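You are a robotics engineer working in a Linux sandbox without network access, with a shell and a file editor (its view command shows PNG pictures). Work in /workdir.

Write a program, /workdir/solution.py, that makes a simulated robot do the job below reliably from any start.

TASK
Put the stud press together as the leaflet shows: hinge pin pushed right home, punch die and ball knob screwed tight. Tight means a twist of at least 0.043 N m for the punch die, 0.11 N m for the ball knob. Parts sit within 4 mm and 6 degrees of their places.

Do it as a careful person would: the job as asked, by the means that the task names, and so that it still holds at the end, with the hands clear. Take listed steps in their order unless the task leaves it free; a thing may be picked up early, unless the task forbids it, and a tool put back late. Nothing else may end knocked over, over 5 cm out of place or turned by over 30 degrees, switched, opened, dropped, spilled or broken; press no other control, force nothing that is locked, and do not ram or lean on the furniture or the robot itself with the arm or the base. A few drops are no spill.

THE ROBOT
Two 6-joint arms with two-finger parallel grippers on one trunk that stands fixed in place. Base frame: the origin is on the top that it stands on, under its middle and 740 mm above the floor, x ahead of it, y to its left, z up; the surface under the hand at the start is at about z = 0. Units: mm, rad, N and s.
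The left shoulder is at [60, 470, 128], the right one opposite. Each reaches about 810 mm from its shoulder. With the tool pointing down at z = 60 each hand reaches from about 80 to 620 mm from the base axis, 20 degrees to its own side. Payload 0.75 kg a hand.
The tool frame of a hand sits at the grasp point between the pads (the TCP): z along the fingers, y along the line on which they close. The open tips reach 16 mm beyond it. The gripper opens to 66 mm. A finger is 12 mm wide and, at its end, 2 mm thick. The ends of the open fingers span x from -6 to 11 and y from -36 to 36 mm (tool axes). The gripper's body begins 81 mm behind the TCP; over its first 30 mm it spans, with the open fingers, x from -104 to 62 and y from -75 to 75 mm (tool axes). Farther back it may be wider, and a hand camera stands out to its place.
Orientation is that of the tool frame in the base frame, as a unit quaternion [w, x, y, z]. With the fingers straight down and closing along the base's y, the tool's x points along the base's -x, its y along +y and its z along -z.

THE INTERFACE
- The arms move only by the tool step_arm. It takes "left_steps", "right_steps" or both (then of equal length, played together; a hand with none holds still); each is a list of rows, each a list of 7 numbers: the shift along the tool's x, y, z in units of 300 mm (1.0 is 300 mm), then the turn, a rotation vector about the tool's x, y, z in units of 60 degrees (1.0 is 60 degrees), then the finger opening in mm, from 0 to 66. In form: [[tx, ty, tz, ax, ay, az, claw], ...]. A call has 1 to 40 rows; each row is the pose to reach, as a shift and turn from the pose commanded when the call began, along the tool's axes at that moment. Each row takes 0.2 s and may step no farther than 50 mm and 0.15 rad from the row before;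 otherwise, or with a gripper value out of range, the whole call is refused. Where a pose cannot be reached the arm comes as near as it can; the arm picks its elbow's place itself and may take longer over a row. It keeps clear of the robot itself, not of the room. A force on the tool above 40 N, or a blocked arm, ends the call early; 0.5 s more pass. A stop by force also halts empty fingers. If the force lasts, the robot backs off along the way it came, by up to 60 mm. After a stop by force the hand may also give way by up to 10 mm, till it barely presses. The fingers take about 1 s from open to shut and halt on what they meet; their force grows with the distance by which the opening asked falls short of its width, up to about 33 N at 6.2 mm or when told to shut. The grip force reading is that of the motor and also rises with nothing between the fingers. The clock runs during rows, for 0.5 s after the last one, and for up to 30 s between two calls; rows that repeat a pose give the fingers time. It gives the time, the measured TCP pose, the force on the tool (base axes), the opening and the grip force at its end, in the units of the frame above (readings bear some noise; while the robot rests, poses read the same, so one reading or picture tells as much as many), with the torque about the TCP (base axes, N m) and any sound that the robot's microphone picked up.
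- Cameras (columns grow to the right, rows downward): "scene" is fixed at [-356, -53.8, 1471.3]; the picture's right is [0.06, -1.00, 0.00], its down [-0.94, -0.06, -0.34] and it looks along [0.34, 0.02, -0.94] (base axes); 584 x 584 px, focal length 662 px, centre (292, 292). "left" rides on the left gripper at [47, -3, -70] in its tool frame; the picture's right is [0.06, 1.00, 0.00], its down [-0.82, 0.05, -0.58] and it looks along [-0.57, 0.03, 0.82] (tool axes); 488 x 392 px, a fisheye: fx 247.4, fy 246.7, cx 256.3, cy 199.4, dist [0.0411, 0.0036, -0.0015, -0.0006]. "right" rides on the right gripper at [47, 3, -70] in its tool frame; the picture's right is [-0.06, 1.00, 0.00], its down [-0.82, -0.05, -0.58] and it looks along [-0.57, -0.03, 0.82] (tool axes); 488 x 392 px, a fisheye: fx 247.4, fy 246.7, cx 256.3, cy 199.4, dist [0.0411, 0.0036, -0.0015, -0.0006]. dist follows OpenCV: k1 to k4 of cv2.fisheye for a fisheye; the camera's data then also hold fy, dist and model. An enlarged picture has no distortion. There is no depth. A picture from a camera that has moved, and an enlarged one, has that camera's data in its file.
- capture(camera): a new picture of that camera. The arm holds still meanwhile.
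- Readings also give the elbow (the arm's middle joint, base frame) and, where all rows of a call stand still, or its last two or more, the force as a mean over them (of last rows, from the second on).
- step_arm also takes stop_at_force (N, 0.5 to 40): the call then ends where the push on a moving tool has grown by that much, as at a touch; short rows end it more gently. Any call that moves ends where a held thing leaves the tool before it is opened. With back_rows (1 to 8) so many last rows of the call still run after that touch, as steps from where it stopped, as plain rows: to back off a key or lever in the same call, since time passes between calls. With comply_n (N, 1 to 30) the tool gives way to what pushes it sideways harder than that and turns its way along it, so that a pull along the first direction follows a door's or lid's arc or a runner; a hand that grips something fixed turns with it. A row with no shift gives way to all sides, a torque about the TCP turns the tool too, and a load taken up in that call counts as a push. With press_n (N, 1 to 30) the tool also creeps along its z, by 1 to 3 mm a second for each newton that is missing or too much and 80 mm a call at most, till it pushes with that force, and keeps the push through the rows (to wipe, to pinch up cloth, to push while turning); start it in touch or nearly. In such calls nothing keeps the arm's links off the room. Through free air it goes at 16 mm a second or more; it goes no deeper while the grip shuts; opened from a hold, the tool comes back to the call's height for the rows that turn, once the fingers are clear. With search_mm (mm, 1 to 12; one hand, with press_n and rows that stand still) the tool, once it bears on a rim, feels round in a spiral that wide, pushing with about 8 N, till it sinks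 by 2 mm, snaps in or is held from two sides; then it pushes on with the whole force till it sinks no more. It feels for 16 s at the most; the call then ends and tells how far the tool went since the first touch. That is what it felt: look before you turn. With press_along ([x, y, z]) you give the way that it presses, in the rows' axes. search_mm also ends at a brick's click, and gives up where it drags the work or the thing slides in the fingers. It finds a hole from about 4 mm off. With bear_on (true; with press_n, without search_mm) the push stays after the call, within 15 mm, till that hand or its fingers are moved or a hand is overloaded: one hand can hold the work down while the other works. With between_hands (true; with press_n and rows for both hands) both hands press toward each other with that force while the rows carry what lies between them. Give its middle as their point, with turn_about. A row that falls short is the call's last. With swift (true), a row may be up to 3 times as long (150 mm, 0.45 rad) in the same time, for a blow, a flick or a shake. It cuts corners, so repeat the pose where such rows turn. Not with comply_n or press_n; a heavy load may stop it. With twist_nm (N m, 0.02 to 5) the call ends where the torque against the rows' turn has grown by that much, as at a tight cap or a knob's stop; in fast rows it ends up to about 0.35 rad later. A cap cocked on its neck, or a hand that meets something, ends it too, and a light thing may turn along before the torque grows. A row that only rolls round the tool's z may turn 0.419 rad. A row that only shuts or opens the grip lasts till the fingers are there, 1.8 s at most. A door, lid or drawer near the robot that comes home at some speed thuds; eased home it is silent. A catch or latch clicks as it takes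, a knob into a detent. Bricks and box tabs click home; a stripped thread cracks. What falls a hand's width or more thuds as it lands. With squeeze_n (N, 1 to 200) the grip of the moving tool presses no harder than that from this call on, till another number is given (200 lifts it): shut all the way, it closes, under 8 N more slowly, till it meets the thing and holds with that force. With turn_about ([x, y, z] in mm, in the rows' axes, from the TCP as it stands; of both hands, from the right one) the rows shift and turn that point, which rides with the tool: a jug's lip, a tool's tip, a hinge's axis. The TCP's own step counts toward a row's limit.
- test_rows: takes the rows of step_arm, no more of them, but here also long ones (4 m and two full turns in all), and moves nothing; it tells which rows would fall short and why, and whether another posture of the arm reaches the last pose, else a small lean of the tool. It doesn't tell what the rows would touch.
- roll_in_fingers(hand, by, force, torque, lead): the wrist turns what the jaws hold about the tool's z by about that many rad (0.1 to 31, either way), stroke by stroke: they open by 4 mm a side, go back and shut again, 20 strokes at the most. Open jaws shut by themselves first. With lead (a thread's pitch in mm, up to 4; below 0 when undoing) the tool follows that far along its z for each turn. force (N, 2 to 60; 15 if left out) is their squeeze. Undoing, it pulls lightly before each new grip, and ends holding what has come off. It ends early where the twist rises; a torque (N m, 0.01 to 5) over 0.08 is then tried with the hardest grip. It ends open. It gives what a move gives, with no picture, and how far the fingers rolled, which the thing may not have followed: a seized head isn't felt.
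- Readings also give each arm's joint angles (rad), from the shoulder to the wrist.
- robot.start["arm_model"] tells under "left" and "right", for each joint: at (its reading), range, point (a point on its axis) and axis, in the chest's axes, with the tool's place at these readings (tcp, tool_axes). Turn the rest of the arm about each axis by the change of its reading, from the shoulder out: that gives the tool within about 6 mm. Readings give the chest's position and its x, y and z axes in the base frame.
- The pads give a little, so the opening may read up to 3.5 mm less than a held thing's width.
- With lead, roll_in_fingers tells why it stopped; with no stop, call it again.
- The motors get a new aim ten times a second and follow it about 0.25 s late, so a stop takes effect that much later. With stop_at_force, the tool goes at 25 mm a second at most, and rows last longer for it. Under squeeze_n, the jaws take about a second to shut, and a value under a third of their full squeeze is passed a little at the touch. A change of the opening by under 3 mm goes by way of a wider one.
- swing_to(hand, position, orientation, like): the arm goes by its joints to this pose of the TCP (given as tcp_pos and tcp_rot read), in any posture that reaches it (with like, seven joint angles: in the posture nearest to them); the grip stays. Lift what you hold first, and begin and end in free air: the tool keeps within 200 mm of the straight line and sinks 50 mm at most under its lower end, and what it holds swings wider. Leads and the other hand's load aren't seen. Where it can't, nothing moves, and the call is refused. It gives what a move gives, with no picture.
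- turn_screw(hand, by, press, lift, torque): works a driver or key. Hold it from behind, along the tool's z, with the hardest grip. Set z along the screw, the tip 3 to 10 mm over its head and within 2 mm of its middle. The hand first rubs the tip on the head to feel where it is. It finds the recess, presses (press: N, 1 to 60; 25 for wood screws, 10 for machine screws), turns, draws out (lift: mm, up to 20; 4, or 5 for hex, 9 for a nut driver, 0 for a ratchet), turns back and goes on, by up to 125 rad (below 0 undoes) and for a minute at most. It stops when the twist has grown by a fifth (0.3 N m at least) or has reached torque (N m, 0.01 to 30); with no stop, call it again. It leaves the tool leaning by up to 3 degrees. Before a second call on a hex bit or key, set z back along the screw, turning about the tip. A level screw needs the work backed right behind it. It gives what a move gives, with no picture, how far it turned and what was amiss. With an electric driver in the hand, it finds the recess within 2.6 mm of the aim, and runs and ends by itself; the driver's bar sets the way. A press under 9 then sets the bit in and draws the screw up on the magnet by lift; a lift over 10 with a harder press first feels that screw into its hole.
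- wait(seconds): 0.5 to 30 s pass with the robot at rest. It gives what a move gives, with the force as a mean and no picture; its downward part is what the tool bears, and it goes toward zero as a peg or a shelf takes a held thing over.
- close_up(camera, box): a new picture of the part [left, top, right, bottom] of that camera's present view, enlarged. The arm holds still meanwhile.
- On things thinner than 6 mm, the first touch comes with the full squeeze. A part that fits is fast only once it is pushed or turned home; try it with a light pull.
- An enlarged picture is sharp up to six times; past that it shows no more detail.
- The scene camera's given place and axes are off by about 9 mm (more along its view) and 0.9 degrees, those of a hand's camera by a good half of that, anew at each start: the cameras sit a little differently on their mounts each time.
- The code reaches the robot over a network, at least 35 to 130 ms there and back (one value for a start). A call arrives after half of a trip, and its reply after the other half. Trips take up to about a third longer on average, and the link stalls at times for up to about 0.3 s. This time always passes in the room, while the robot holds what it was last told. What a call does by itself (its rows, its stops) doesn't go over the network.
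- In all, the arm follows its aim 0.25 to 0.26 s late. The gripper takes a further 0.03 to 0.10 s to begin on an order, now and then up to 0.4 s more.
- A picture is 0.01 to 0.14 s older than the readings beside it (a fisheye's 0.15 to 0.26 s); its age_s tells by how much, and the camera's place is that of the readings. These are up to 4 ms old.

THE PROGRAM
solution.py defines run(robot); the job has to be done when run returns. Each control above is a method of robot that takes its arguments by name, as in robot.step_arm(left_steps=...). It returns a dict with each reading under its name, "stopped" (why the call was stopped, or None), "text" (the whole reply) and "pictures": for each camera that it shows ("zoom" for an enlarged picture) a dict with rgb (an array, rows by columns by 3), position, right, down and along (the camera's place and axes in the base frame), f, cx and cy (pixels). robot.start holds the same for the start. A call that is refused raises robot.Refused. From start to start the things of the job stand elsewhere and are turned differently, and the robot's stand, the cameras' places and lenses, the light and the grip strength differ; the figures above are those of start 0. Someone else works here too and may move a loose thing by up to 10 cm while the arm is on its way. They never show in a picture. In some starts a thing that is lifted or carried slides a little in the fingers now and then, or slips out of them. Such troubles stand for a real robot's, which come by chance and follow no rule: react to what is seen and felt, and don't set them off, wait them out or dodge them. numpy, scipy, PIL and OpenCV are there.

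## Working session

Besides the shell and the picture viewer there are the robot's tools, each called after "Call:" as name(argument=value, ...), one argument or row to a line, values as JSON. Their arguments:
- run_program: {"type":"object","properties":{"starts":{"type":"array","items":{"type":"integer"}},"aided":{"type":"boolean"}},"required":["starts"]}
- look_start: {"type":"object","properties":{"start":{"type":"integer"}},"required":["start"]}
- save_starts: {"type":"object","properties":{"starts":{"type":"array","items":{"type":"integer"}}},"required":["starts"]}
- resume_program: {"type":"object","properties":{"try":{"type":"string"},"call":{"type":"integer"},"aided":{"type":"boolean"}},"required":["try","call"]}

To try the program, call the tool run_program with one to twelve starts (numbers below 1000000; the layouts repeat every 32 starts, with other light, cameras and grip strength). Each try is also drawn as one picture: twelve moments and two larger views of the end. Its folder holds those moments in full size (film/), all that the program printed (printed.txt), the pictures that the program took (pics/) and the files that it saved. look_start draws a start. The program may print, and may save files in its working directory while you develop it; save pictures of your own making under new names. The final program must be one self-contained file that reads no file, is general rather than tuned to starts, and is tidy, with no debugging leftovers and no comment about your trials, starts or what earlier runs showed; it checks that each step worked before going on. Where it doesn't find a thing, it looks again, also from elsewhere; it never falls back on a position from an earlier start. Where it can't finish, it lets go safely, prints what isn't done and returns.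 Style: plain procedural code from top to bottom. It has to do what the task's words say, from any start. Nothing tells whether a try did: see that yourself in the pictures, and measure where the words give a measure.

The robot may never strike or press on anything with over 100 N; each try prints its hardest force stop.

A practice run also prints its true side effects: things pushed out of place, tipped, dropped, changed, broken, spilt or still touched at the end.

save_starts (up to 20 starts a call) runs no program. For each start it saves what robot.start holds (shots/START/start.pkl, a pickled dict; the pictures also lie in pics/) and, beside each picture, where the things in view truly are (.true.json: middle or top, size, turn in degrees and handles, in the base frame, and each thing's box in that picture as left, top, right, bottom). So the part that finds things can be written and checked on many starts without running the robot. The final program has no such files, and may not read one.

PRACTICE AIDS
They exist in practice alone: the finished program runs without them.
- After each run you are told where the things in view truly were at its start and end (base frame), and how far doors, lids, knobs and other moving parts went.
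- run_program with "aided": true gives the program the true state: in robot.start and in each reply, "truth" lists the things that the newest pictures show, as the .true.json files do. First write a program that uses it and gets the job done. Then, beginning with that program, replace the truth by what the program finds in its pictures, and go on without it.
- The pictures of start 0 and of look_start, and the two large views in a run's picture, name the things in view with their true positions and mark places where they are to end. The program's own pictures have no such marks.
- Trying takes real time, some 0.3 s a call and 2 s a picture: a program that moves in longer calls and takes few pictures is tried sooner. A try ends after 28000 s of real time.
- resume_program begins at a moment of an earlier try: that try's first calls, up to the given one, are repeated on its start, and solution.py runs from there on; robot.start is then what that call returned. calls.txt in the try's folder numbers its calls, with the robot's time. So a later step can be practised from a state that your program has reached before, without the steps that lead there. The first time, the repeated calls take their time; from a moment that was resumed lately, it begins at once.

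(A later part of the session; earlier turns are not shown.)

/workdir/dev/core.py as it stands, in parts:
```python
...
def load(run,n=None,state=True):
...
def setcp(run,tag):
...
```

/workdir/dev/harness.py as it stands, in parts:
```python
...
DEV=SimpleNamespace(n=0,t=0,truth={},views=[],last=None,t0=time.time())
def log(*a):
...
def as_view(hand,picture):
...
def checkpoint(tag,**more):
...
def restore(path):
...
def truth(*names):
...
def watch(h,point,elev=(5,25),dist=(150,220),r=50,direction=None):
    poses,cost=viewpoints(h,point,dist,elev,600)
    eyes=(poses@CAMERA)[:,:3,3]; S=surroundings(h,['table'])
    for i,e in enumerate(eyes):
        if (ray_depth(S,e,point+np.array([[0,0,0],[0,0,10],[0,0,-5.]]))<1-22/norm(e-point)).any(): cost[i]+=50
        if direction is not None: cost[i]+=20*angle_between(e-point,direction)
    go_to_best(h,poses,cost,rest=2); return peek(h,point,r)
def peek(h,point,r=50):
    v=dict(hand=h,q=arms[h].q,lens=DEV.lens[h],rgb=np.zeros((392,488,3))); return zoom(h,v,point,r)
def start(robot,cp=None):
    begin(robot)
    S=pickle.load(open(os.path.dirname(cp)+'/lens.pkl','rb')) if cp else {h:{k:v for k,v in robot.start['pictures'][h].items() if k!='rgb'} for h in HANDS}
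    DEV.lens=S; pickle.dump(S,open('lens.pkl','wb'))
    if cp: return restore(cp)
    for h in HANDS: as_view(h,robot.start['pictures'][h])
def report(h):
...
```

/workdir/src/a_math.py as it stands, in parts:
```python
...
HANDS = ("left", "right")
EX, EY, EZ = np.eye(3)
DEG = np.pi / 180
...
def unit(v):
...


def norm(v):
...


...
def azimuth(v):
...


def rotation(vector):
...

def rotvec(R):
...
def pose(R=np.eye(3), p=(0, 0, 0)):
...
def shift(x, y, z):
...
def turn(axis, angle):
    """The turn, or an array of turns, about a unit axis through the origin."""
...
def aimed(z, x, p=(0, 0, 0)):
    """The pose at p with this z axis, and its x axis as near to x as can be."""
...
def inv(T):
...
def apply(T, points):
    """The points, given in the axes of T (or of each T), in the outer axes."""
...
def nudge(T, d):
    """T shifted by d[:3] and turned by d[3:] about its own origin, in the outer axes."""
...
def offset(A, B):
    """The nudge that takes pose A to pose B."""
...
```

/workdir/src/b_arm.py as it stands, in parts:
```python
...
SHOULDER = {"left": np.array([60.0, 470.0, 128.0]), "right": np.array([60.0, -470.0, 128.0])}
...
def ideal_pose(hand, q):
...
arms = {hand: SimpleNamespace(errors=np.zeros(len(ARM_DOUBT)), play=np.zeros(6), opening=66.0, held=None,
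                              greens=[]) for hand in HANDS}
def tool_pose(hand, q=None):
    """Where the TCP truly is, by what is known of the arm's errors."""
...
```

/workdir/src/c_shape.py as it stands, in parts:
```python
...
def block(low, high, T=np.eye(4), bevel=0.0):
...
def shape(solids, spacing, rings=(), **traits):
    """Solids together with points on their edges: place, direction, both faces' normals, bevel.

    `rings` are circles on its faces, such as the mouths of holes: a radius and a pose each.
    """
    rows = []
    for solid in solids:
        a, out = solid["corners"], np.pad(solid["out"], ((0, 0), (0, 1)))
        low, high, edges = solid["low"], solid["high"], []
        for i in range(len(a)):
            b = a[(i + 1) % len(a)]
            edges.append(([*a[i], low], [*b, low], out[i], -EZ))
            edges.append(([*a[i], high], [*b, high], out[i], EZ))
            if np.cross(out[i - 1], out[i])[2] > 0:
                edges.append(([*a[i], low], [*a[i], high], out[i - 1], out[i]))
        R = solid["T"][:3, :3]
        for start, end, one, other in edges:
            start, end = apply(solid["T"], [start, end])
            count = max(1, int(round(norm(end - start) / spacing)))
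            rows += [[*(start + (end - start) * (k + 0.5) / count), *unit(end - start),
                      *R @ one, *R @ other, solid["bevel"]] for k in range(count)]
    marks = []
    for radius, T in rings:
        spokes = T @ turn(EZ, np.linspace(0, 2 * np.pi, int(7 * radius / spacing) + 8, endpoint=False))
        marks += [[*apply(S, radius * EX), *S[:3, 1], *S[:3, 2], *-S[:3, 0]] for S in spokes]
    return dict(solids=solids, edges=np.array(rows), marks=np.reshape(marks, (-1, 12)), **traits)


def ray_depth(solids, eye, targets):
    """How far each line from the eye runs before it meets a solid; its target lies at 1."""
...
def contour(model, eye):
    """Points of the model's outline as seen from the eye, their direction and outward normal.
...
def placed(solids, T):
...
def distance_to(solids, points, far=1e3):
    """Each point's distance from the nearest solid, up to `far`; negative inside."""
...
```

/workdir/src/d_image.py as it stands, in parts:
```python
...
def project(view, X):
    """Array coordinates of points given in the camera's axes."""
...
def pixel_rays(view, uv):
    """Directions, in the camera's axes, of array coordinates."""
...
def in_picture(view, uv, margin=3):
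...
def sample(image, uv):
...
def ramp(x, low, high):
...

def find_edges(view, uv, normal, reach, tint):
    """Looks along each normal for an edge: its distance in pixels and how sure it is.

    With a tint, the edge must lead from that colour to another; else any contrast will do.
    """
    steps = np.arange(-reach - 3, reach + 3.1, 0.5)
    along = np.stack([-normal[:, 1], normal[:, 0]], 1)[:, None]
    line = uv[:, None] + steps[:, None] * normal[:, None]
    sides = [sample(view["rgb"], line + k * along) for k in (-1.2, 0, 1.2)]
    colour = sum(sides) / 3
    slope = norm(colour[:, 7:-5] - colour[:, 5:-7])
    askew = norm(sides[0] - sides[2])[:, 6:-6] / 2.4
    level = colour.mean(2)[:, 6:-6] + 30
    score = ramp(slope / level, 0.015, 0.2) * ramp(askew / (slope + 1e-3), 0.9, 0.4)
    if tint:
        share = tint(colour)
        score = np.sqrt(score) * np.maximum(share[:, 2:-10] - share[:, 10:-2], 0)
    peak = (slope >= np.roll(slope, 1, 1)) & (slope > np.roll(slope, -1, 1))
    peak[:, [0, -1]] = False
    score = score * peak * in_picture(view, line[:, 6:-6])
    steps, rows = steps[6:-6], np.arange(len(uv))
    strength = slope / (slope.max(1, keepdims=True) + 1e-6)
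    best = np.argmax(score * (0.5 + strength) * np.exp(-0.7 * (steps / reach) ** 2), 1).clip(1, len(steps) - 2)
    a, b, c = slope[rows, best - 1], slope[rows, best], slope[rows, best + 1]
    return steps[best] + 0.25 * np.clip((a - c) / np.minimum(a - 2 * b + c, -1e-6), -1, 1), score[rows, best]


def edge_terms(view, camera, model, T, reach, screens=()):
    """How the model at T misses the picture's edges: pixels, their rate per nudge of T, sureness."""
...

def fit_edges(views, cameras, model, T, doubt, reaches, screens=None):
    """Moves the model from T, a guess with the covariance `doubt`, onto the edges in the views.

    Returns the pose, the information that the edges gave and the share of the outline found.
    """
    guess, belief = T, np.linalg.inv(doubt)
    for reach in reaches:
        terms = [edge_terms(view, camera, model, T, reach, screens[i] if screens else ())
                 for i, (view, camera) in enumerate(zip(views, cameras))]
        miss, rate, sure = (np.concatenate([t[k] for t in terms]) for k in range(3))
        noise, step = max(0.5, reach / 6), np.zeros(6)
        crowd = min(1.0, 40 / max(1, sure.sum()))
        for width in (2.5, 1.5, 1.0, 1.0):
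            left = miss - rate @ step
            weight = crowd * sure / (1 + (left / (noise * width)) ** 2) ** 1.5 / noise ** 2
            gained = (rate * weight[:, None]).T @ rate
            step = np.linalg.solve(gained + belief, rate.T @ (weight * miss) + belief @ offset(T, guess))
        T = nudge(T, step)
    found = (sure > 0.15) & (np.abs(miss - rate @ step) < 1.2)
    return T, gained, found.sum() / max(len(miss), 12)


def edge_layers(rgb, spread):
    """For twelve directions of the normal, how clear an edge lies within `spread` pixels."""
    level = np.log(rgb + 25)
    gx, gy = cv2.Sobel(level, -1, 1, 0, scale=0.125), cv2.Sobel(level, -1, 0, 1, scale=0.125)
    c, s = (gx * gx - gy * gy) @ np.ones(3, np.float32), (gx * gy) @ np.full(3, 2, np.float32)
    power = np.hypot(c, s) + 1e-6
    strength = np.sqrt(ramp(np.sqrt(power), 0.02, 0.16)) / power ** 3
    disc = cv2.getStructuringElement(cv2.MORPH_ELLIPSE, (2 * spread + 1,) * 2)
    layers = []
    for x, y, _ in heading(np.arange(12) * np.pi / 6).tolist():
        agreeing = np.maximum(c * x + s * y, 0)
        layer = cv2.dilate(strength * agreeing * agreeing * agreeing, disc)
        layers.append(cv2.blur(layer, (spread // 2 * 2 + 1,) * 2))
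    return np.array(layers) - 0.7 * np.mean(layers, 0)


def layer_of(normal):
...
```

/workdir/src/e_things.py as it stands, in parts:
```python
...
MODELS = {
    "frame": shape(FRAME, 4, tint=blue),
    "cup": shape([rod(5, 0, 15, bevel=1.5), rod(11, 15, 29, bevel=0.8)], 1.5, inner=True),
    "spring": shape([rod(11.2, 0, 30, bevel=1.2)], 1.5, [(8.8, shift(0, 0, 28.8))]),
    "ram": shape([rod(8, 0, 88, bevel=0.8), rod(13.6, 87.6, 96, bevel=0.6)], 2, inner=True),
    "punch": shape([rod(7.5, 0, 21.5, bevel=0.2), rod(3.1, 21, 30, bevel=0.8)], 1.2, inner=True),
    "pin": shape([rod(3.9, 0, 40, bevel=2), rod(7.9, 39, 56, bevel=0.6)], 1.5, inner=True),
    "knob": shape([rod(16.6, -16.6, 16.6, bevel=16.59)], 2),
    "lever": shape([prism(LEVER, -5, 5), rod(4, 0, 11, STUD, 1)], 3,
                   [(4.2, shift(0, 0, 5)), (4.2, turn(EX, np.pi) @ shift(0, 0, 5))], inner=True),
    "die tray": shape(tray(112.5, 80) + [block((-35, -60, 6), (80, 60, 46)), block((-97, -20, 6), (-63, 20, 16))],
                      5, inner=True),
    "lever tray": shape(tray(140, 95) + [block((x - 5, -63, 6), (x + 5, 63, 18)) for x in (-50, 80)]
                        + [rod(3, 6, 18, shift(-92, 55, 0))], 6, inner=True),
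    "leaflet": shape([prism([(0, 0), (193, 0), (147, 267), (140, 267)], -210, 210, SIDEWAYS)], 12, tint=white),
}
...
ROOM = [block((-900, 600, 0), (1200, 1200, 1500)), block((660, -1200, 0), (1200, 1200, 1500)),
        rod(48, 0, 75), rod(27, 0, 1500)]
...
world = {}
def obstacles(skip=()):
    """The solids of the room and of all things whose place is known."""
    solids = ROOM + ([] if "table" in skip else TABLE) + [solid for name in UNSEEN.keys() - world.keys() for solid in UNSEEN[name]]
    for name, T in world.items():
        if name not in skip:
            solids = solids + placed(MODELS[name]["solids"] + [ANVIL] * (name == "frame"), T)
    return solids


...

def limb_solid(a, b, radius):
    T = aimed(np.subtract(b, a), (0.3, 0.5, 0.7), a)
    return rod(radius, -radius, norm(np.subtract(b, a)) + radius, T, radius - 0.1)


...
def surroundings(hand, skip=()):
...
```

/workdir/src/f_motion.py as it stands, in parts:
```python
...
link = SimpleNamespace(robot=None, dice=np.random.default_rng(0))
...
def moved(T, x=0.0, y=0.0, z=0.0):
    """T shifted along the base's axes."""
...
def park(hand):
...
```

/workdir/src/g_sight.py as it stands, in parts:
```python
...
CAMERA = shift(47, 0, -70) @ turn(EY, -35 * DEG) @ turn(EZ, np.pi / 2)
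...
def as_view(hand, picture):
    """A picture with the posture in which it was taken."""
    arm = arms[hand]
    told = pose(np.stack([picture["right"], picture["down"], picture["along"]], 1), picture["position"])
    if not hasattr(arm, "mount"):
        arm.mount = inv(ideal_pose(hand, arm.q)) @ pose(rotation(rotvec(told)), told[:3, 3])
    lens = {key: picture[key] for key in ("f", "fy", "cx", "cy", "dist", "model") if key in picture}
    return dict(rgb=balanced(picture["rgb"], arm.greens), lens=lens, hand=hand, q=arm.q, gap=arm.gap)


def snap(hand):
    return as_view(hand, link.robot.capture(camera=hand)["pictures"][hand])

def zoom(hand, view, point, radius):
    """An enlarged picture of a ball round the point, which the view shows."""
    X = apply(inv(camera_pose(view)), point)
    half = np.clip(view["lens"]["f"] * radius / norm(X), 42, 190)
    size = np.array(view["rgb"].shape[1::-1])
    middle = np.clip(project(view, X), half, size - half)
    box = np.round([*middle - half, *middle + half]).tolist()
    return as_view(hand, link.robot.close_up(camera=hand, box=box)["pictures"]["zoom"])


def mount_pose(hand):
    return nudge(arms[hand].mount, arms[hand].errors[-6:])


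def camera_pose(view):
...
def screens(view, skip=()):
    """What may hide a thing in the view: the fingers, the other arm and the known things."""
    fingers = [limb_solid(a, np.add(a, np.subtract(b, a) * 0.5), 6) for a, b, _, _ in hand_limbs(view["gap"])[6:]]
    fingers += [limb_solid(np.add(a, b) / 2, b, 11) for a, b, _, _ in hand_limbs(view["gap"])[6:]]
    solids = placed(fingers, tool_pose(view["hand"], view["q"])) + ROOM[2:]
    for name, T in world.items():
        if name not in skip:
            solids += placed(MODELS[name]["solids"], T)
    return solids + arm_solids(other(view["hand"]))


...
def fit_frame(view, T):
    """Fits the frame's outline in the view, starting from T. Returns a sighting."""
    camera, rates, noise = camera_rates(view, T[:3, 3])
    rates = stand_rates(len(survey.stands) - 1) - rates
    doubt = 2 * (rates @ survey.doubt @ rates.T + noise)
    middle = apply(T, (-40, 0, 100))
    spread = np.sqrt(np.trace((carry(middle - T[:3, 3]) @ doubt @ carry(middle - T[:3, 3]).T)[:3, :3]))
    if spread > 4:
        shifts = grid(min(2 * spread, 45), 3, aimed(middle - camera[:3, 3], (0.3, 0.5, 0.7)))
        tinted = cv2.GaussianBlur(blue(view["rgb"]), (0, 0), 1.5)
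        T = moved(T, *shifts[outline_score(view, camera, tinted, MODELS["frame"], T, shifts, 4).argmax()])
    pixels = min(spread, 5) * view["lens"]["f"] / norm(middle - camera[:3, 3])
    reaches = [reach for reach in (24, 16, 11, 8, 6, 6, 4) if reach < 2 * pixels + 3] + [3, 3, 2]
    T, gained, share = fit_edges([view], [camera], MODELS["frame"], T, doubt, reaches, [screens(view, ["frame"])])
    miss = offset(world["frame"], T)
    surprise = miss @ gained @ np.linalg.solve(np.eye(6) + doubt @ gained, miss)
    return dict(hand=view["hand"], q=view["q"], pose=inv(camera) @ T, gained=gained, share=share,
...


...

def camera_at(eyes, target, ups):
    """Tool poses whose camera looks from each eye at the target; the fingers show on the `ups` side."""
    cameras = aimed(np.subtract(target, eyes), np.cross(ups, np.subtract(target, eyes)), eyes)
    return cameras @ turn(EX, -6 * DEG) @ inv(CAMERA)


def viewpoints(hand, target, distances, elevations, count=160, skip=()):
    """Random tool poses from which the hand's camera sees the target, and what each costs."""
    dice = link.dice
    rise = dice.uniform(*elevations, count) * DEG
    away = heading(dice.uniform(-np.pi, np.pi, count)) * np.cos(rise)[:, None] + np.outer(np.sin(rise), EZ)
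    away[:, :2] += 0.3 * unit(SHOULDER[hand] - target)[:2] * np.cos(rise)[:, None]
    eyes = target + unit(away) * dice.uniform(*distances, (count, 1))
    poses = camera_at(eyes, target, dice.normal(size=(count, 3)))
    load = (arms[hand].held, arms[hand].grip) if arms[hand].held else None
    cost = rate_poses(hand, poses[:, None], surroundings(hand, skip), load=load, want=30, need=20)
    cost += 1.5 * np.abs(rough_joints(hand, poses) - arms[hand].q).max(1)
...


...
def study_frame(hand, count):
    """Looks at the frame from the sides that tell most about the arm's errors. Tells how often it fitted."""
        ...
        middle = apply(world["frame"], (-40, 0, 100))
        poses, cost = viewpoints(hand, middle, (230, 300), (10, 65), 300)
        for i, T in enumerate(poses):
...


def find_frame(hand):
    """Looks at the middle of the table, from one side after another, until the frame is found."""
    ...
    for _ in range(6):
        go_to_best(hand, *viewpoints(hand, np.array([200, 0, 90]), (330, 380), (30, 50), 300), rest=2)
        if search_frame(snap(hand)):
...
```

View /tmp/m.png

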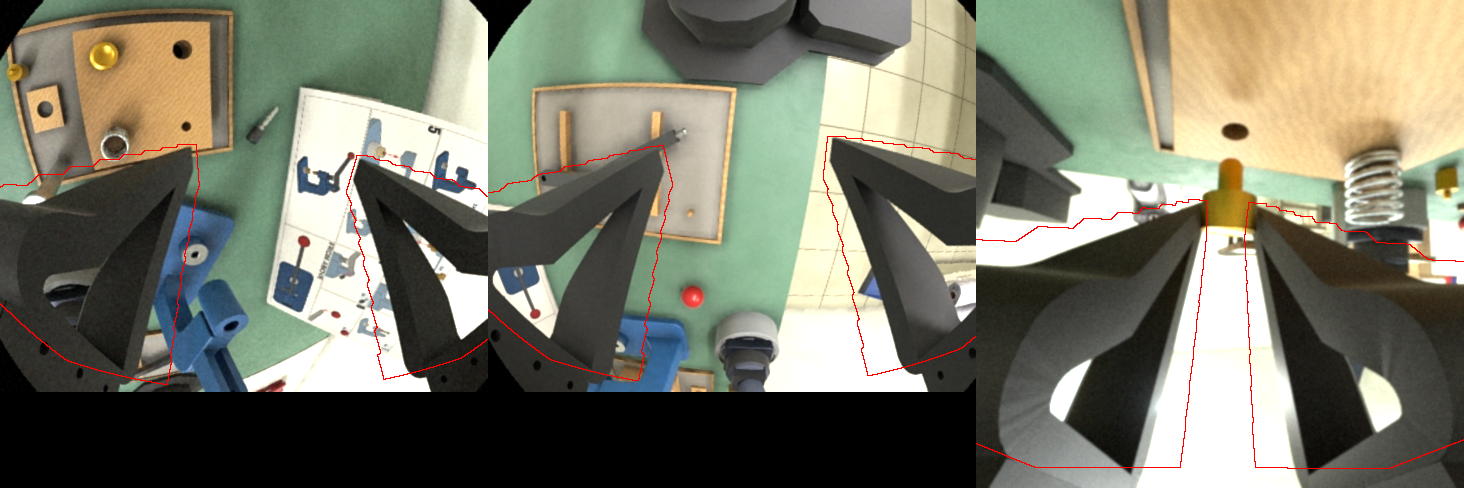

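```bash
cd /workdir && python3 - <<'E'
s=open('src/d_image.py').read()
a=s.index('def fit_edges('); b=s.index('def edge_layers(')
s=s[:a]+'''def pixels_per_mm(view, camera, point):
    return view["lens"]["f"] / norm(point - camera[:3, 3])


def fit_edges(views, cameras, screens, model, T, doubt, reaches, slack=0.01):
    """Moves the model from T, a guess with the covariance `doubt`, onto the edges in the views.

    Edges are sought within each of the `reaches` (mm) in turn; each camera may be off by `slack` mm.
    Returns the pose, the information that the edges gave and the share of the outline found.
    """
    count, guess = len(views), T
    belief = np.diag([0] * 6 + [slack ** -2] * 3 * count)
    belief[:6, :6] = np.linalg.inv(doubt)
    own = np.zeros((count, 3))
    for reach in reaches:
        rows = []
        for k, (view, camera) in enumerate(zip(views, cameras)):
            scale = pixels_per_mm(view, camera, apply(T, model["middle"]))
            pixels = int(np.clip(reach * scale, 2, 24) + 0.5)
            miss, rate, sure, _ = edge_terms(view, camera, model, shift(*own[k]) @ T, pixels, screens[k])
            noise = max(0.5, pixels / 6, 0.12 * scale)
            rate = np.hstack([rate, np.kron(np.eye(count)[k], rate[:, :3])])
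            trust = sure * min(1.0, 40 / max(1, sure.sum()))
            rows.append(np.column_stack([miss / noise, sure, trust, rate / noise]))
        rows = np.vstack(rows)
        miss, sure, trust, rate = *rows.T[:3], rows[:, 3:]
        pull, step = belief @ np.append(offset(T, guess), -own), np.zeros(len(belief))
        for width in (2.5, 1.5, 1.0, 1.0):
            weight = trust / (1 + ((miss - rate @ step) / width) ** 2) ** 1.5
            known = (rate * weight[:, None]).T @ rate + belief
            step = np.linalg.solve(known, rate.T @ (weight * miss) + pull)
        T, own = nudge(T, step[:6]), own + step[6:].reshape(-1, 3)
    gained = known[:6, :6] - belief[:6, :6] - known[:6, 6:] @ np.linalg.solve(known[6:, 6:], known[6:, :6])
    found = (sure > 0.15) & (np.abs(miss - rate @ step) < 2.4)
    return T, gained, found.sum() / max(len(miss), 12)


'''+s[b:]
s=s.replace('''def edge_layers(rgb, spread):
    """For twelve directions of the normal, how clear an edge lies within `spread` pixels."""''','''def edge_layers(rgb, spread, heed=1.0):
    """For twelve directions of the normal, how clear an edge lies within `spread` pixels."""''').replace("strength = np.sqrt(ramp(np.sqrt(power), 0.02, 0.16)) / power ** 3","strength = heed * np.sqrt(ramp(np.sqrt(power), 0.02, 0.16)) / power ** 3")
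s=s.replace('def find_edges(','''def red(c):
    return ramp((c[..., 0] - c[..., 1]) / (c[..., 0] + c[..., 1] + 15), 0.2, 0.4)


def brass(c):
    r, g, b = np.moveaxis(c, -1, 0)
    return ramp((g - b) / (g + b + 10), 0.27, 0.42) * ramp(r / (g + 1), 0.75, 0.95)


def grey(c):
    r, g, b = np.moveaxis(c, -1, 0)
    return ramp((2 * g - r - b) / (g + 15), 0.24, 0.12) * ramp(np.abs(r - b) / (r + b + 30), 0.22, 0.12)


def find_edges(''')
open('src/d_image.py','w').write(s)

s=open('src/c_shape.py').read()
s=s.replace('''    return dict(solids=solids, edges=np.array(rows), marks=np.reshape(marks, (-1, 12)), **traits)''','''    edges = np.array(rows)
    low, high = edges[:, :3].min(0) - edges[0, 12], edges[:, :3].max(0) + edges[0, 12]
    return dict(solids=solids, edges=edges, marks=np.reshape(marks, (-1, 12)), middle=(low + high) / 2,
                radius=norm(high - low) / 2, **traits)''')
open('src/c_shape.py','w').write(s)

s=open('src/e_things.py').read()
s=s.replace('''bevel=0.8)], 1.5, inner=True),
    "spring"''','''bevel=0.8)], 1.5, inner=True, colour=brass),
    "spring"''').replace("shift(0, 0, 28.8))]),","shift(0, 0, 28.8))], colour=grey),").replace("bevel=0.6)], 2, inner=True),","bevel=0.6)], 2, inner=True, colour=grey),").replace("1.2, inner=True),","1.2, inner=True, colour=brass),").replace("bevel=0.6)], 1.5, inner=True),","bevel=0.6)], 1.5, inner=True, colour=grey),").replace("bevel=16.59)], 2),","bevel=16.59)], 2, tint=red, colour=red),").replace("@ shift(0, 0, 5))], inner=True),","@ shift(0, 0, 5))], inner=True, colour=grey),").replace("12, tint=white)","12, tint=white, colour=white)")
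s=s.replace('''block((-97, -20, 6), (-63, 20, 16))],
                      5, inner=True),''','''block((-97, -20, 6), (-63, 20, 16))], 5,
                      [(8.4, shift(55, 35, 46)), (4.4, shift(55, -35, 46)), (7.9, shift(-80, 0, 16))], inner=True),''')
s=s.replace('''def limb_solid(''','''def finger_solids(gap):
    """The two fingers, a little enlarged, in the tool's axes."""
    return [block((-6.5 - 0.28 * up, gap / 2 - 0.5, 17 - up), (6.5 + 0.28 * up, gap / 2 + 3 + 0.4 * up, 25 - up), T)
            for up in (8, 16, 24, 32, 40, 48, 56, 64, 72, 80) for T in (np.eye(4), turn(EZ, np.pi))]


def limb_solid(''')
open('src/e_things.py','w').write(s)

s=open('src/g_sight.py').read()
s=s.replace('''    if not hasattr(arm, "mount"):
        arm.mount = inv(ideal_pose(hand, arm.q)) @ pose(rotation(rotvec(told)), told[:3, 3])
    lens = {key: picture[key] for key in ("f", "fy", "cx", "cy", "dist", "model") if key in picture}
''','''    lens = {key: picture[key] for key in ("f", "fy", "cx", "cy", "dist", "model") if key in picture}
    if not hasattr(arm, "mount"):
        arm.mount = inv(ideal_pose(hand, arm.q)) @ pose(rotation(rotvec(told)), told[:3, 3])
        arm.lens, arm.size = lens, np.array(picture["rgb"].shape[1::-1])
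''')
a=s.index('def zoom('); b=s.index('def mount_pose')
s=s[:a]+'''def zoom(hand, point, radius):
    """An enlarged picture of a ball round the point."""
    arm = arms[hand]
    X = apply(inv(tool_pose(hand) @ mount_pose(hand)), point)
    half = np.clip(arm.lens["f"] * radius / norm(X), 42, 190)
    middle = np.clip(project(dict(lens=arm.lens), X), half, arm.size - half)
    box = np.round([*middle - half, *middle + half]).tolist()
    return as_view(hand, link.robot.close_up(camera=hand, box=box)["pictures"]["zoom"])


'''+s[b:]
a=s.index('    fingers = [limb_solid'); b=s.index('    for name, T in world.items():\n        if name not in skip:\n            solids += placed')
s=s[:a]+'''    solids = placed(finger_solids(view["gap"]), tool_pose(view["hand"], view["q"])) + ROOM[2:]
'''+s[b:]
s=s.replace('''    pixels = min(spread, 5) * view["lens"]["f"] / norm(middle - camera[:3, 3])
    reaches = [reach for reach in (24, 16, 11, 8, 6, 6, 4) if reach < 2 * pixels + 3] + [3, 3, 2]
    T, gained, share = fit_edges([view], [camera], MODELS["frame"], T, doubt, reaches, [screens(view, ["frame"])])
''','''    reaches = [reach for reach in (11, 8, 6, 6, 4) if reach < 2 * spread + 3] + [3, 2.5, 1.5]
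    T, gained, share = fit_edges([view], [camera], [screens(view, ["frame"])], MODELS["frame"], T, doubt, reaches)
''')
s=s.replace('''def camera_at(eyes, target, ups):
    """Tool poses whose camera looks from each eye at the target; the fingers show on the `ups` side."""
    cameras = aimed(np.subtract(target, eyes), np.cross(ups, np.subtract(target, eyes)), eyes)
    return cameras @ turn(EX, -6 * DEG) @ inv(CAMERA)


def viewpoints(hand, target, distances, elevations, count=160, skip=()):
    """Random tool poses from which the hand's camera sees the target, and what each costs."""''','''def viewpoints(hand, target, distances, elevations, count=300, above=6.0):
    """Random tool poses whose camera shows the target so many degrees above its axis, and what each costs."""''')
s=s.replace("unit(SHOULDER[hand] - target)[:2] *","unit(SHOULDER[hand] - target)[..., :2] *").replace("poses = camera_at(eyes, target, dice.normal(size=(count, 3)))","poses = aimed(target - eyes, dice.normal(size=(count, 3)), eyes) @ turn(EX, -above * DEG) @ inv(CAMERA)").replace("surroundings(hand, skip), load=load, want=30","surroundings(hand), load=load, want=30").replace("(10, 65), 300)","(10, 65))").replace("(30, 50), 300)","(30, 50))")
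open('src/g_sight.py','w').write(s)

s=open('dev/harness.py').read()
s=s.replace("""    v=dict(hand=h,q=arms[h].q,lens=DEV.lens[h],rgb=np.zeros((392,488,3))); return zoom(h,v,point,r)""","    return zoom(h,point,r)")
s=s.replace("""    if cp: return restore(cp)""","""    if cp:
        m=restore(cp)
        for h in HANDS: arms[h].lens,arms[h].size={k:S[h][k] for k in ("f", "fy", "cx", "cy", "dist", "model")},np.array([488,392])
        return m""").replace("viewpoints(h,point,dist,elev,600)","viewpoints(h,point,dist,elev,600,14)")
open('dev/harness.py','w').write(s)
E
cat > src/h_search.py <<'E'


# ---------------------------------------------------------------- finding things

CELL = 2.4
PLAN_X, PLAN_Y = np.arange(-140, 480, CELL), np.arange(-450, 480, CELL)
SIDES = {"left": ((-60, 345), (0, 440)), "right": ((-100, 330), (-390, 0))}
SWEEP_ABOVE, SWEEP_WIDTH = 19.0, 0.48


def sight_worth(sight):
    """How much a view is worth for a spot on the table, by its steepness and nearness."""
    return ramp(unit(sight)[..., 2], 0.5, 0.8) * ramp(norm(sight), 560, 300)


def sweep(hand, views, side):
    """Looks down on the part of a side of the table that the views show least. Tells how much was unseen."""
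    spots = np.stack(np.meshgrid(*(np.arange(*span, 13.0) for span in SIDES[side]), 14), -1).reshape(-1, 3)
    solids = ROOM[2:] + [solid for name, T in world.items() for solid in placed(MODELS[name]["solids"], T)]
    spots = spots[distance_to(solids, spots, 10) > 1]
    need = np.ones(len(spots))
    for view in views:
        camera = camera_pose(view)
        shown = in_picture(view, project(view, apply(inv(camera), spots)), 15)
        shown &= ray_depth(screens(view), camera[:3, 3], spots) > 1
        need *= 1 - 0.75 * shown * sight_worth(camera[:3, 3] - spots)
    targets = spots[link.dice.choice(len(spots), 400, p=need ** 2 / np.sum(need ** 2))]
    poses, cost = viewpoints(hand, targets, (260, 320), (58, 88), 400, SWEEP_ABOVE)
    poses, cost = poses[np.argsort(cost)[:60]], np.sort(cost)[:60]
    axes, gain = poses @ CAMERA @ turn(EX, SWEEP_ABOVE * DEG), []
    for axis in axes:
        X = apply(inv(axis), spots)
        shown = (np.abs(X[:, :2]).max(1) < SWEEP_WIDTH * X[:, 2]) & (ray_depth(solids, axis[:3, 3], spots) > 1)
        gain.append(np.sum(need ** 2 * shown * sight_worth(axis[:3, 3] - spots)))
    best = go_to_best(hand, poses, cost - 25 * np.array(gain) / max(gain, default=1), opening=66, rest=2)
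    views.append(zoom(hand, apply(axes[best], 300 * EZ), 300 * SWEEP_WIDTH))
    return np.mean(need > 0.5)


def unexplained(view, name):
    """A coarse picture of how far the view is free, and a mask without the edges of known things."""
    rows, columns = view["rgb"].shape[:2]
    uv = np.stack(np.meshgrid(np.arange(0, columns, 4), np.arange(0, rows, 4)), -1)
    camera, solids = camera_pose(view), screens(view, [name])
    eye = camera[:3, 3]
    depth = ray_depth(solids, eye, apply(camera, pixel_rays(view, uv).reshape(-1, 3))).reshape(uv.shape[:2])
    heed = np.ones((rows, columns), np.float32)
    for known, T in world.items():
        if known != name:
            points, along, _ = contour(MODELS[known], apply(inv(T), eye))
            shown = ray_depth(solids, eye, apply(T, points)) > 0.98
            strokes = points[shown, None] + np.array([[-2.5], [2.5]]) * along[shown, None]
            strokes = project(view, apply(inv(camera) @ T, strokes))
            cv2.polylines(heed, np.int32(strokes[np.abs(strokes).max((1, 2)) < 999].round()), False, 0, 4)
    return np.minimum(depth, 3000).astype(np.float32), heed


def plan(views, masks, height, colour):
    """What the views agree on at this height: twelve layers of level edges, and one of the colour."""
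    points = np.stack(np.meshgrid(PLAN_X, PLAN_Y, height), -1).reshape(len(PLAN_Y), -1, 3)
    total, weights = np.zeros((13, *points.shape[:2]), np.float32), np.full(points.shape[:2], 0.3, np.float32)
    for view, (depth, heed) in zip(views, masks):
        camera = camera_pose(view)
        uv, sight = project(view, apply(inv(camera), points)), camera[:3, 3] - points
        weight = sight_worth(sight) * in_picture(view, uv) * (sample(depth, uv / 4) > norm(sight) - 8)
        rows, columns = np.nonzero(weight)
        if len(rows):
            rows, columns = slice(rows.min(), rows.max() + 1), slice(columns.min(), columns.max() + 1)
            uv, weight = uv[rows, columns], weight[rows, columns]
            uv = cv2.warpAffine(uv, 2 * np.eye(2, 3), (2 * uv.shape[1], 2 * len(uv)), borderMode=cv2.BORDER_REPLICATE)
            rgb = sample(cv2.blur(view["rgb"], (3, 3)), uv)
            total[:12, rows, columns] += edge_layers(rgb, 2, sample(heed, uv))[:, ::2, ::2] * weight
            total[12, rows, columns] += (colour(rgb[::2, ::2]) if colour else 1) * weight
            weights[rows, columns] += weight
    return np.pad(total / weights, ((0, 0), (100, 100), (100, 100)))


def plan_search(name, views, rests, count):
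    """The likeliest poses of a thing on the table, each a shift of one of its `rests`, with their scores."""
    model, masks, plans = MODELS[name], [unexplained(view, name) for view in views], {}

    def lookup(point, layer):
        height = 4 + 6 * round((point[2] - 4) / 6)
        if height not in plans:
            plans[height] = plan(views, masks, height, model.get("colour"))
        row, column = 100 + round(point[1] / CELL), 100 + round(point[0] / CELL)
        return plans[height][layer, row:row + len(PLAN_Y), column:column + len(PLAN_X)]

    best, which = np.zeros((len(PLAN_Y), len(PLAN_X))), np.zeros((len(PLAN_Y), len(PLAN_X)), int)
    for index, T in enumerate(rests):
        points, along, out = contour(model, apply(inv(T), 1e5 * EZ))
        points, along, out = apply(T, points), along @ T[:3, :3].T, out @ T[:3, :3].T
        keep = np.flatnonzero((np.abs(along[:, 2]) < 0.9) & (points[:, 2] < 110))
        keep = keep[np.argsort(azimuth(points[keep] - points[keep].mean(0)))][::len(keep) // 60 + 1]
        sectors = [np.mean([lookup(points[i], layer_of(out[i])) for i in part], 0) for part in np.array_split(keep, 6)]
        inside = np.mean([lookup(points[i] - 3 * out[i], 12) for i in keep[::3]], 0)
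        score = np.mean(np.sqrt(np.maximum(sectors, 0)), 0) ** 2 * (0.1 + 0.9 * inside)
        which[score > best] = index
        best = np.maximum(best, score)
    peaks = np.argwhere(best >= cv2.dilate(best, np.ones((7, 7))))
    peaks = peaks[np.argsort(-best[tuple(peaks.T)])[:count]]
    return [(best[j, i], moved(rests[which[j, i]], PLAN_X[i], PLAN_Y[j])) for j, i in peaks]
E
cat > dev/exp5.py <<'E'
def run(robot):
    start(robot); park('right'); find_frame('left')
    for h in HANDS: study_frame(h,6); report(h); park(h)
    truth(); checkpoint('cal')
    Y=list(turn(EZ,np.arange(0,360,4)*DEG))
    for h,tr,names in (('left','die tray',('pin','punch','ram','spring','cup')),('right','lever tray',('knob','lever'))):
        views=[]
        for k in range(8 if h=='left' else 6):
            log(h,'sweep',sweep(h,views,h))
            if k==3:
                sc,T=plan_search(tr,views,Y,1)[0]
                world[tr],_,sh=fit_edges(views,[camera_pose(v) for v in views],[screens(v) for v in views],MODELS[tr],T,np.diag([3,3,1,.003,.003,.04])**2,[4,3,2,1.2],1.0); log(tr,sc,sh)
        for n in names:
            c=np.array(DEV.truth[n]['centre'])+np.append(world[tr][:2,3]-DEV.truth[tr]['centre'][:2],0)
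            for el in ((40,60),(62,85)):
                try: watch(h,c,el,(240,280) if n=='lever' else (170,210),{'lever':125,'ram':65}.get(n,45)); log('close',n)
                except Setback as e: log(n,e)
        park(h)
    truth(); checkpoint('seen')
E
python3 dev/build.py exp5; cat > /tmp/a.py <<'E'
exec(open('/workdir/dev/core.py').read())
setcp('014_start5','cal')
for v in load('014_start5')[2:9]: s=fit_frame(v,world['frame']); print(round(s['share'],2),s['good'],offset(world['frame'],camera_pose(v)@s['pose'])*[1,1,1,57,57,57])
V=load('014_start5'); L=[v for v in V if v['hand']=='left'][-4:]
print(plan_search('die tray',L,list(turn(EZ,np.arange(0,360,4)*DEG)),1))
link.robot=None
def go_to_best(h,p,c,**k): return np.argmin(c)
def zoom(*a): return L[0]
t=time.time(); print(sweep('left',L[:2],'left'),time.time()-t)
E
python3 /tmp/a.py
```

```text
1386 lines
0.96 True [-0.03 -0.19  0.51 -0.04  0.05  0.04]
0.81 True [ 0.01 -0.58 -0.16 -0.04  0.01 -0.05]
0.72 True [-0.07  0.53  0.02  0.13  0.02 -0.04]
0.7 True [0.02 0.2  0.17 0.02 0.02 0.11]
0.77 True [-0.32  0.49  0.17  0.09  0.06  0.01]
0.76 True [-0.    0.22 -0.44 -0.02  0.01  0.05]
0.68 True [ 0.21 -0.91  0.26 -0.05  0.01 -0.06]
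[(np.float64(0.4965859055519104), array([[  1.  ,  -0.07,   0.  , 157.6 ],
       [  0.07,   1.  ,   0.  , 282.  ],
       [  0.  ,   0.  ,   1.  ,   0.  ],
       [  0.  ,   0.  ,   0.  ,   1.  ]]))]
0.26905829596412556 0.15649700164794922
```

Call:
run_program(
  starts=[0,5,6,7,8,10,11,12,13,14],
  aided=true,
)

```text
start 0: the program ran to its end; ended at 216 s after 95 calls; force stops 0; side effects: none; picture: runs/015_start0/film.png
truly, at the start (base frame, mm): stud press frame middle [172.0, 24.0, 105.0], turned -98.0 degrees; cup die middle [100.0, 295.0, 46.0], turned -90.0 degrees; return spring middle [100.0, 225.0, 61.0], turned -90.0 degrees; ram middle [-11.0, 99.0, 48.0], turned 8.0 degrees; press lever middle [138.0, -178.0, 23.0], turned -77.0 degrees; hinge pin middle [160.0, 144.0, 7.0], turned 156.0 degrees; punch die middle [44.0, 302.0, 21.0], turned -42.0 degrees; ball knob middle [-62.0, -168.0, 15.0], turned 93.0 degrees; die tray middle [115.0, 260.0, 29.0], turned -90.0 degrees; stud press leaflet middle [403.0, 102.0, 133.0], turned -90.0 degrees
truly, at the end (base frame, mm): stud press frame middle [172.0, 24.0, 105.0], turned -98.0 degrees; cup die middle [100.0, 295.0, 46.0], turned -90.0 degrees; return spring middle [100.0, 225.0, 61.0], turned -90.0 degrees; ram middle [-11.0, 99.0, 48.0], turned 8.0 degrees; press lever middle [138.0, -178.0, 23.0], turned -77.0 degrees; hinge pin middle [160.0, 144.0, 7.0], turned 156.0 degrees; punch die middle [44.0, 302.0, 21.0], turned -42.0 degrees; ball knob middle [-62.0, -168.0, 15.0], turned 93.0 degrees; die tray middle [115.0, 260.0, 29.0], turned -90.0 degrees; stud press leaflet middle [403.0, 102.0, 133.0], turned -90.0 degrees; lever tray middle [127.0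, -170.0, 9.0], turned -95.0 degrees

start 5: the program ran to its end; ended at 185 s after 90 calls; force stops 0; side effects: none; picture: runs/015_start5/film.png
truly, at the start (base frame, mm): stud press frame middle [204.0, 35.0, 105.0], turned -103.0 degrees; cup die middle [141.0, 316.0, 46.0], turned -87.0 degrees; return spring middle [145.0, 246.0, 61.0], turned -87.0 degrees; ram middle [248.0, 331.0, 54.0], turned 147.0 degrees; press lever middle [195.0, -181.0, 23.0], turned -76.0 degrees; hinge pin middle [243.0, 206.0, 14.0], turned 171.0 degrees; punch die middle [100.0, 306.0, 21.0], turned -19.0 degrees; ball knob middle [11.0, -128.0, 16.0], turned 28.0 degrees; die tray middle [158.0, 282.0, 29.0], turned -87.0 degrees; stud press leaflet middle [462.0, 78.0, 133.0], turned -88.0 degrees
truly, at the end (base frame, mm): stud press frame middle [204.0, 35.0, 105.0], turned -103.0 degrees; cup die middle [141.0, 316.0, 46.0], turned -87.0 degrees; return spring middle [145.0, 246.0, 61.0], turned -87.0 degrees; ram middle [248.0, 331.0, 54.0], turned 147.0 degrees; press lever middle [195.0, -181.0, 23.0], turned -76.0 degrees; hinge pin middle [243.0, 206.0, 14.0], turned 171.0 degrees; punch die middle [100.0, 306.0, 21.0], turned -19.0 degrees; ball knob middle [11.0, -128.0, 16.0], turned 28.0 degrees; die tray middle [158.0, 282.0, 29.0], turned -87.0 degrees; lever tray middle [184.0, -174.0, 9.0], turned -93.0 degrees; stud press leaflet middle [462.0, 78.0, 133.0], turned -88.0 degrees

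start 6: the program ran to its end; ended at 196 s after 92 calls; force stops 0; side effects: none; picture: runs/015_start6/film.png
truly, at the start (base frame, mm): stud press frame middle [209.0, -1.0, 105.0], turned 92.0 degrees; cup die middle [149.0, 267.0, 46.0], turned -94.0 degrees; return spring middle [144.0, 197.0, 61.0], turned -94.0 degrees; ram middle [142.0, 141.0, 48.0], turned 79.0 degrees; press lever middle [194.0, -239.0, 23.0], turned -78.0 degrees; hinge pin middle [188.0, 162.0, 13.0], turned -86.0 degrees; punch die middle [75.0, 109.0, 15.0], turned -179.0 degrees; ball knob middle [-13.0, -94.0, 16.0], turned 119.0 degrees; stud press leaflet middle [461.0, -12.0, 133.0], turned -89.0 degrees; die tray middle [161.0, 231.0, 29.0], turned -94.0 degrees; lever tray middle [184.0, -231.0, 9.0], turned -95.0 degrees
truly, at the end (base frame, mm): stud press frame middle [209.0, -1.0, 105.0], turned 92.0 degrees; cup die middle [149.0, 267.0, 46.0], turned -94.0 degrees; return spring middle [144.0, 197.0, 61.0], turned -94.0 degrees; ram middle [142.0, 141.0, 48.0], turned 79.0 degrees; press lever middle [194.0, -239.0, 23.0], turned -78.0 degrees; hinge pin middle [188.0, 162.0, 13.0], turned -86.0 degrees; punch die middle [75.0, 109.0, 15.0], turned -179.0 degrees; ball knob middle [-13.0, -94.0, 16.0], turned 119.0 degrees; die tray middle [161.0, 231.0, 29.0], turned -94.0 degrees; lever tray middle [184.0, -231.0, 9.0], turned -95.0 degrees; stud press leaflet middle [461.0, -12.0, 133.0], turned -89.0 degrees

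start 7: the program ran to its end; ended at 201 s after 92 calls; force stops 0; side effects: none; picture: runs/015_start7/film.png
truly, at the start (base frame, mm): stud press frame middle [235.0, -1.0, 105.0], turned -95.0 degrees; cup die middle [150.0, 245.0, 46.0], turned -90.0 degrees; return spring middle [150.0, 175.0, 61.0], turned -90.0 degrees; ram middle [287.0, 224.0, 48.0], turned 97.0 degrees; press lever middle [193.0, -212.0, 23.0], turned -79.0 degrees; hinge pin middle [280.0, 114.0, 7.0], turned 123.0 degrees; punch die middle [39.0, 169.0, 15.0], turned -63.0 degrees; ball knob middle [-1.0, -93.0, 16.0], turned 20.0 degrees; stud press leaflet middle [460.0, -52.0, 133.0], turned -93.0 degrees; die tray middle [165.0, 210.0, 29.0], turned -90.0 degrees; lever tray middle [182.0, -204.0, 9.0], turned -96.0 degrees
truly, at the end (base frame, mm): stud press frame middle [235.0, -1.0, 105.0], turned -95.0 degrees; cup die middle [150.0, 245.0, 46.0], turned -90.0 degrees; return spring middle [150.0, 175.0, 61.0], turned -90.0 degrees; ram middle [287.0, 224.0, 48.0], turned 97.0 degrees; press lever middle [193.0, -212.0, 23.0], turned -79.0 degrees; hinge pin middle [280.0, 114.0, 7.0], turned 123.0 degrees; punch die middle [39.0, 169.0, 15.0], turned -63.0 degrees; ball knob middle [-1.0, -93.0, 16.0], turned 20.0 degrees; die tray middle [165.0, 210.0, 29.0], turned -90.0 degrees; lever tray middle [182.0, -204.0, 9.0], turned -96.0 degrees; stud press leaflet middle [460.0, -52.0, 133.0], turned -93.0 degrees

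start 8: the program ran to its end; ended at 181 s after 91 calls; force stops 0; side effects: none; picture: runs/015_start8/film.png
truly, at the start (base frame, mm): stud press frame middle [215.0, 7.0, 105.0], turned -96.0 degrees; cup die middle [148.0, 245.0, 46.0], turned -89.0 degrees; return spring middle [149.0, 175.0, 61.0], turned -89.0 degrees; ram middle [128.0, 120.0, 48.0], turned -81.0 degrees; press lever middle [162.0, -271.0, 23.0], turned -59.0 degrees; hinge pin middle [186.0, 143.0, 13.0], turned 86.0 degrees; punch die middle [180.0, 405.0, 15.0], turned -123.0 degrees; ball knob middle [13.0, -102.0, 16.0], turned -113.0 degrees; die tray middle [164.0, 210.0, 29.0], turned -89.0 degrees; stud press leaflet middle [447.0, -21.0, 133.0], turned -90.0 degrees; lever tray middle [150.0, -267.0, 9.0], turned -77.0 degrees
truly, at the end (base frame, mm): stud press frame middle [215.0, 7.0, 105.0], turned -96.0 degrees; cup die middle [148.0, 245.0, 46.0], turned -89.0 degrees; return spring middle [149.0, 175.0, 61.0], turned -89.0 degrees; ram middle [128.0, 120.0, 48.0], turned -81.0 degrees; press lever middle [162.0, -271.0, 23.0], turned -59.0 degrees; hinge pin middle [186.0, 143.0, 13.0], turned 86.0 degrees; punch die middle [180.0, 405.0, 15.0], turned -123.0 degrees; ball knob middle [13.0, -102.0, 16.0], turned -113.0 degrees; lever tray middle [150.0, -267.0, 9.0], turned -77.0 degrees; die tray middle [164.0, 210.0, 29.0], turned -89.0 degrees; stud press leaflet middle [447.0, -21.0, 133.0], turned -90.0 degrees

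start 10: the program ran to its end; ended at 206 s after 94 calls; force stops 0; side effects: none; picture: runs/015_start10/film.png
truly, at the start (base frame, mm): stud press frame middle [180.0, 8.0, 105.0], turned -156.0 degrees; cup die middle [150.0, 245.0, 46.0], turned -90.0 degrees; return spring middle [150.0, 175.0, 61.0], turned -90.0 degrees; ram middle [43.0, 155.0, 48.0], turned 154.0 degrees; press lever middle [194.0, -249.0, 23.0], turned -67.0 degrees; hinge pin middle [318.0, 197.0, 7.0], turned 129.0 degrees; punch die middle [52.0, 305.0, 15.0], turned 31.0 degrees; ball knob middle [-10.0, -86.0, 16.0], turned 72.0 degrees; die tray middle [165.0, 210.0, 29.0], turned -90.0 degrees; lever tray middle [183.0, -244.0, 9.0], turned -84.0 degrees; stud press leaflet middle [447.0, 7.0, 133.0], turned -89.0 degrees
truly, at the end (base frame, mm): stud press frame middle [180.0, 8.0, 105.0], turned -156.0 degrees; cup die middle [150.0, 245.0, 46.0], turned -90.0 degrees; return spring middle [150.0, 175.0, 61.0], turned -90.0 degrees; ram middle [43.0, 155.0, 48.0], turned 154.0 degrees; press lever middle [194.0, -249.0, 23.0], turned -67.0 degrees; hinge pin middle [318.0, 197.0, 7.0], turned 129.0 degrees; punch die middle [52.0, 305.0, 15.0], turned 31.0 degrees; ball knob middle [-10.0, -86.0, 16.0], turned 72.0 degrees; lever tray middle [183.0, -244.0, 9.0], turned -84.0 degrees; die tray middle [165.0, 210.0, 29.0], turned -90.0 degrees; stud press leaflet middle [447.0, 7.0, 133.0], turned -89.0 degrees

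start 11: the program ran to its end; ended at 196 s after 90 calls; force stops 0; side effects: none; picture: runs/015_start11/film.png
truly, at the start (base frame, mm): stud press frame middle [241.0, 51.0, 105.0], turned -91.0 degrees; cup die middle [133.0, 306.0, 46.0], turned -93.0 degrees; return spring middle [130.0, 236.0, 61.0], turned -93.0 degrees; ram middle [317.0, 182.0, 48.0], turned -154.0 degrees; press lever middle [193.0, -161.0, 23.0], turned -67.0 degrees; hinge pin middle [258.0, 236.0, 14.0], turned -68.0 degrees; punch die middle [99.0, 293.0, 21.0], turned -150.0 degrees; ball knob middle [-13.0, -106.0, 16.0], turned 143.0 degrees; die tray middle [147.0, 270.0, 29.0], turned -93.0 degrees; stud press leaflet middle [460.0, 75.0, 133.0], turned -91.0 degrees
truly, at the end (base frame, mm): stud press frame middle [241.0, 51.0, 105.0], turned -91.0 degrees; cup die middle [133.0, 306.0, 46.0], turned -93.0 degrees; return spring middle [130.0, 236.0, 61.0], turned -93.0 degrees; ram middle [317.0, 182.0, 48.0], turned -154.0 degrees; press lever middle [193.0, -161.0, 23.0], turned -67.0 degrees; hinge pin middle [258.0, 236.0, 14.0], turned -68.0 degrees; punch die middle [99.0, 293.0, 21.0], turned -150.0 degrees; ball knob middle [-13.0, -106.0, 16.0], turned 143.0 degrees; die tray middle [147.0, 270.0, 29.0], turned -93.0 degrees; lever tray middle [181.0, -156.0, 9.0], turned -85.0 degrees; stud press leaflet middle [460.0, 75.0, 133.0], turned -91.0 degrees

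start 12: the program ran to its end; ended at 207 s after 92 calls; force stops 0; side effects: none; picture: runs/015_start12/film.png
truly, at the start (base frame, mm): stud press frame middle [230.0, 49.0, 105.0], turned 88.0 degrees; cup die middle [159.0, 269.0, 46.0], turned -92.0 degrees; return spring middle [156.0, 199.0, 61.0], turned -92.0 degrees; ram middle [2.0, 270.0, 48.0], turned -70.0 degrees; press lever middle [191.0, -204.0, 23.0], turned -67.0 degrees; hinge pin middle [202.0, 157.0, 16.0], turned -75.0 degrees; punch die middle [7.0, 183.0, 15.0], turned 9.0 degrees; ball knob middle [-15.0, -192.0, 16.0], turned 115.0 degrees; die tray middle [172.0, 233.0, 29.0], turned -92.0 degrees; stud press leaflet middle [460.0, 14.0, 133.0], turned -89.0 degrees; lever tray middle [179.0, -198.0, 9.0], turned -85.0 degrees
truly, at the end (base frame, mm): stud press frame middle [230.0, 49.0, 105.0], turned 88.0 degrees; cup die middle [159.0, 269.0, 46.0], turned -92.0 degrees; return spring middle [156.0, 199.0, 61.0], turned -92.0 degrees; ram middle [2.0, 270.0, 48.0], turned -70.0 degrees; press lever middle [191.0, -204.0, 23.0], turned -67.0 degrees; hinge pin middle [202.0, 157.0, 16.0], turned -75.0 degrees; punch die middle [7.0, 183.0, 15.0], turned 9.0 degrees; ball knob middle [-15.0, -192.0, 16.0], turned 115.0 degrees; die tray middle [172.0, 233.0, 29.0], turned -92.0 degrees; lever tray middle [179.0, -198.0, 9.0], turned -85.0 degrees

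start 13: the program ran to its end; ended at 185 s after 90 calls; force stops 0; side effects: none; picture: runs/015_start13/film.png
truly, at the start (base frame, mm): stud press frame middle [213.0, 10.0, 105.0], turned 173.0 degrees; cup die middle [150.0, 245.0, 46.0], turned -90.0 degrees; return spring middle [150.0, 175.0, 61.0], turned -90.0 degrees; ram middle [193.0, 386.0, 48.0], turned -1.0 degrees; press lever middle [181.0, -218.0, 23.0], turned -72.0 degrees; hinge pin middle [252.0, 152.0, 14.0], turned 158.0 degrees; punch die middle [74.0, 243.0, 21.0], turned 81.0 degrees; ball knob middle [-15.0, -174.0, 16.0], turned 77.0 degrees; stud press leaflet middle [454.0, 75.0, 133.0], turned -98.0 degrees; die tray middle [165.0, 210.0, 29.0], turned -90.0 degrees; lever tray middle [170.0, -211.0, 9.0], turned -89.0 degrees
truly, at the end (base frame, mm): stud press frame middle [213.0, 10.0, 105.0], turned 173.0 degrees; cup die middle [150.0, 245.0, 46.0], turned -90.0 degrees; return spring middle [150.0, 175.0, 61.0], turned -90.0 degrees; ram middle [193.0, 386.0, 48.0], turned -1.0 degrees; press lever middle [181.0, -218.0, 23.0], turned -72.0 degrees; hinge pin middle [252.0, 152.0, 14.0], turned 158.0 degrees; punch die middle [74.0, 243.0, 21.0], turned 81.0 degrees; ball knob middle [-15.0, -174.0, 16.0], turned 77.0 degrees; die tray middle [165.0, 210.0, 29.0], turned -90.0 degrees; lever tray middle [170.0, -211.0, 9.0], turned -89.0 degrees; stud press leaflet middle [454.0, 75.0, 133.0], turned -98.0 degrees

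start 14: the program ran to its end; ended at 184 s after 93 calls; force stops 0; side effects: none; picture: runs/015_start14/film.png
truly, at the start (base frame, mm): stud press frame middle [189.0, 40.0, 105.0], turned 96.0 degrees; cup die middle [150.0, 245.0, 46.0], turned -90.0 degrees; return spring middle [150.0, 175.0, 61.0], turned -90.0 degrees; ram middle [165.0, 378.0, 48.0], turned 92.0 degrees; press lever middle [199.0, -276.0, 23.0], turned -74.0 degrees; hinge pin middle [159.0, 118.0, 11.0], turned 123.0 degrees; punch die middle [13.0, 180.0, 15.0], turned -64.0 degrees; ball knob middle [86.0, -83.0, 16.0], turned 160.0 degrees; stud press leaflet middle [458.0, 26.0, 133.0], turned -90.0 degrees; die tray middle [165.0, 210.0, 29.0], turned -90.0 degrees; lever tray middle [188.0, -269.0, 9.0], turned -91.0 degrees
truly, at the end (base frame, mm): stud press frame middle [189.0, 40.0, 105.0], turned 96.0 degrees; cup die middle [150.0, 245.0, 46.0], turned -90.0 degrees; return spring middle [150.0, 175.0, 61.0], turned -90.0 degrees; ram middle [165.0, 378.0, 48.0], turned 92.0 degrees; press lever middle [199.0, -276.0, 23.0], turned -74.0 degrees; hinge pin middle [159.0, 118.0, 11.0], turned 123.0 degrees; punch die middle [13.0, 180.0, 15.0], turned -64.0 degrees; ball knob middle [86.0, -83.0, 16.0], turned 160.0 degrees; lever tray middle [188.0, -269.0, 9.0], turned -91.0 degrees; die tray middle [165.0, 210.0, 29.0], turned -90.0 degrees; stud press leaflet middle [458.0, 26.0, 133.0], turned -90.0 degrees
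```

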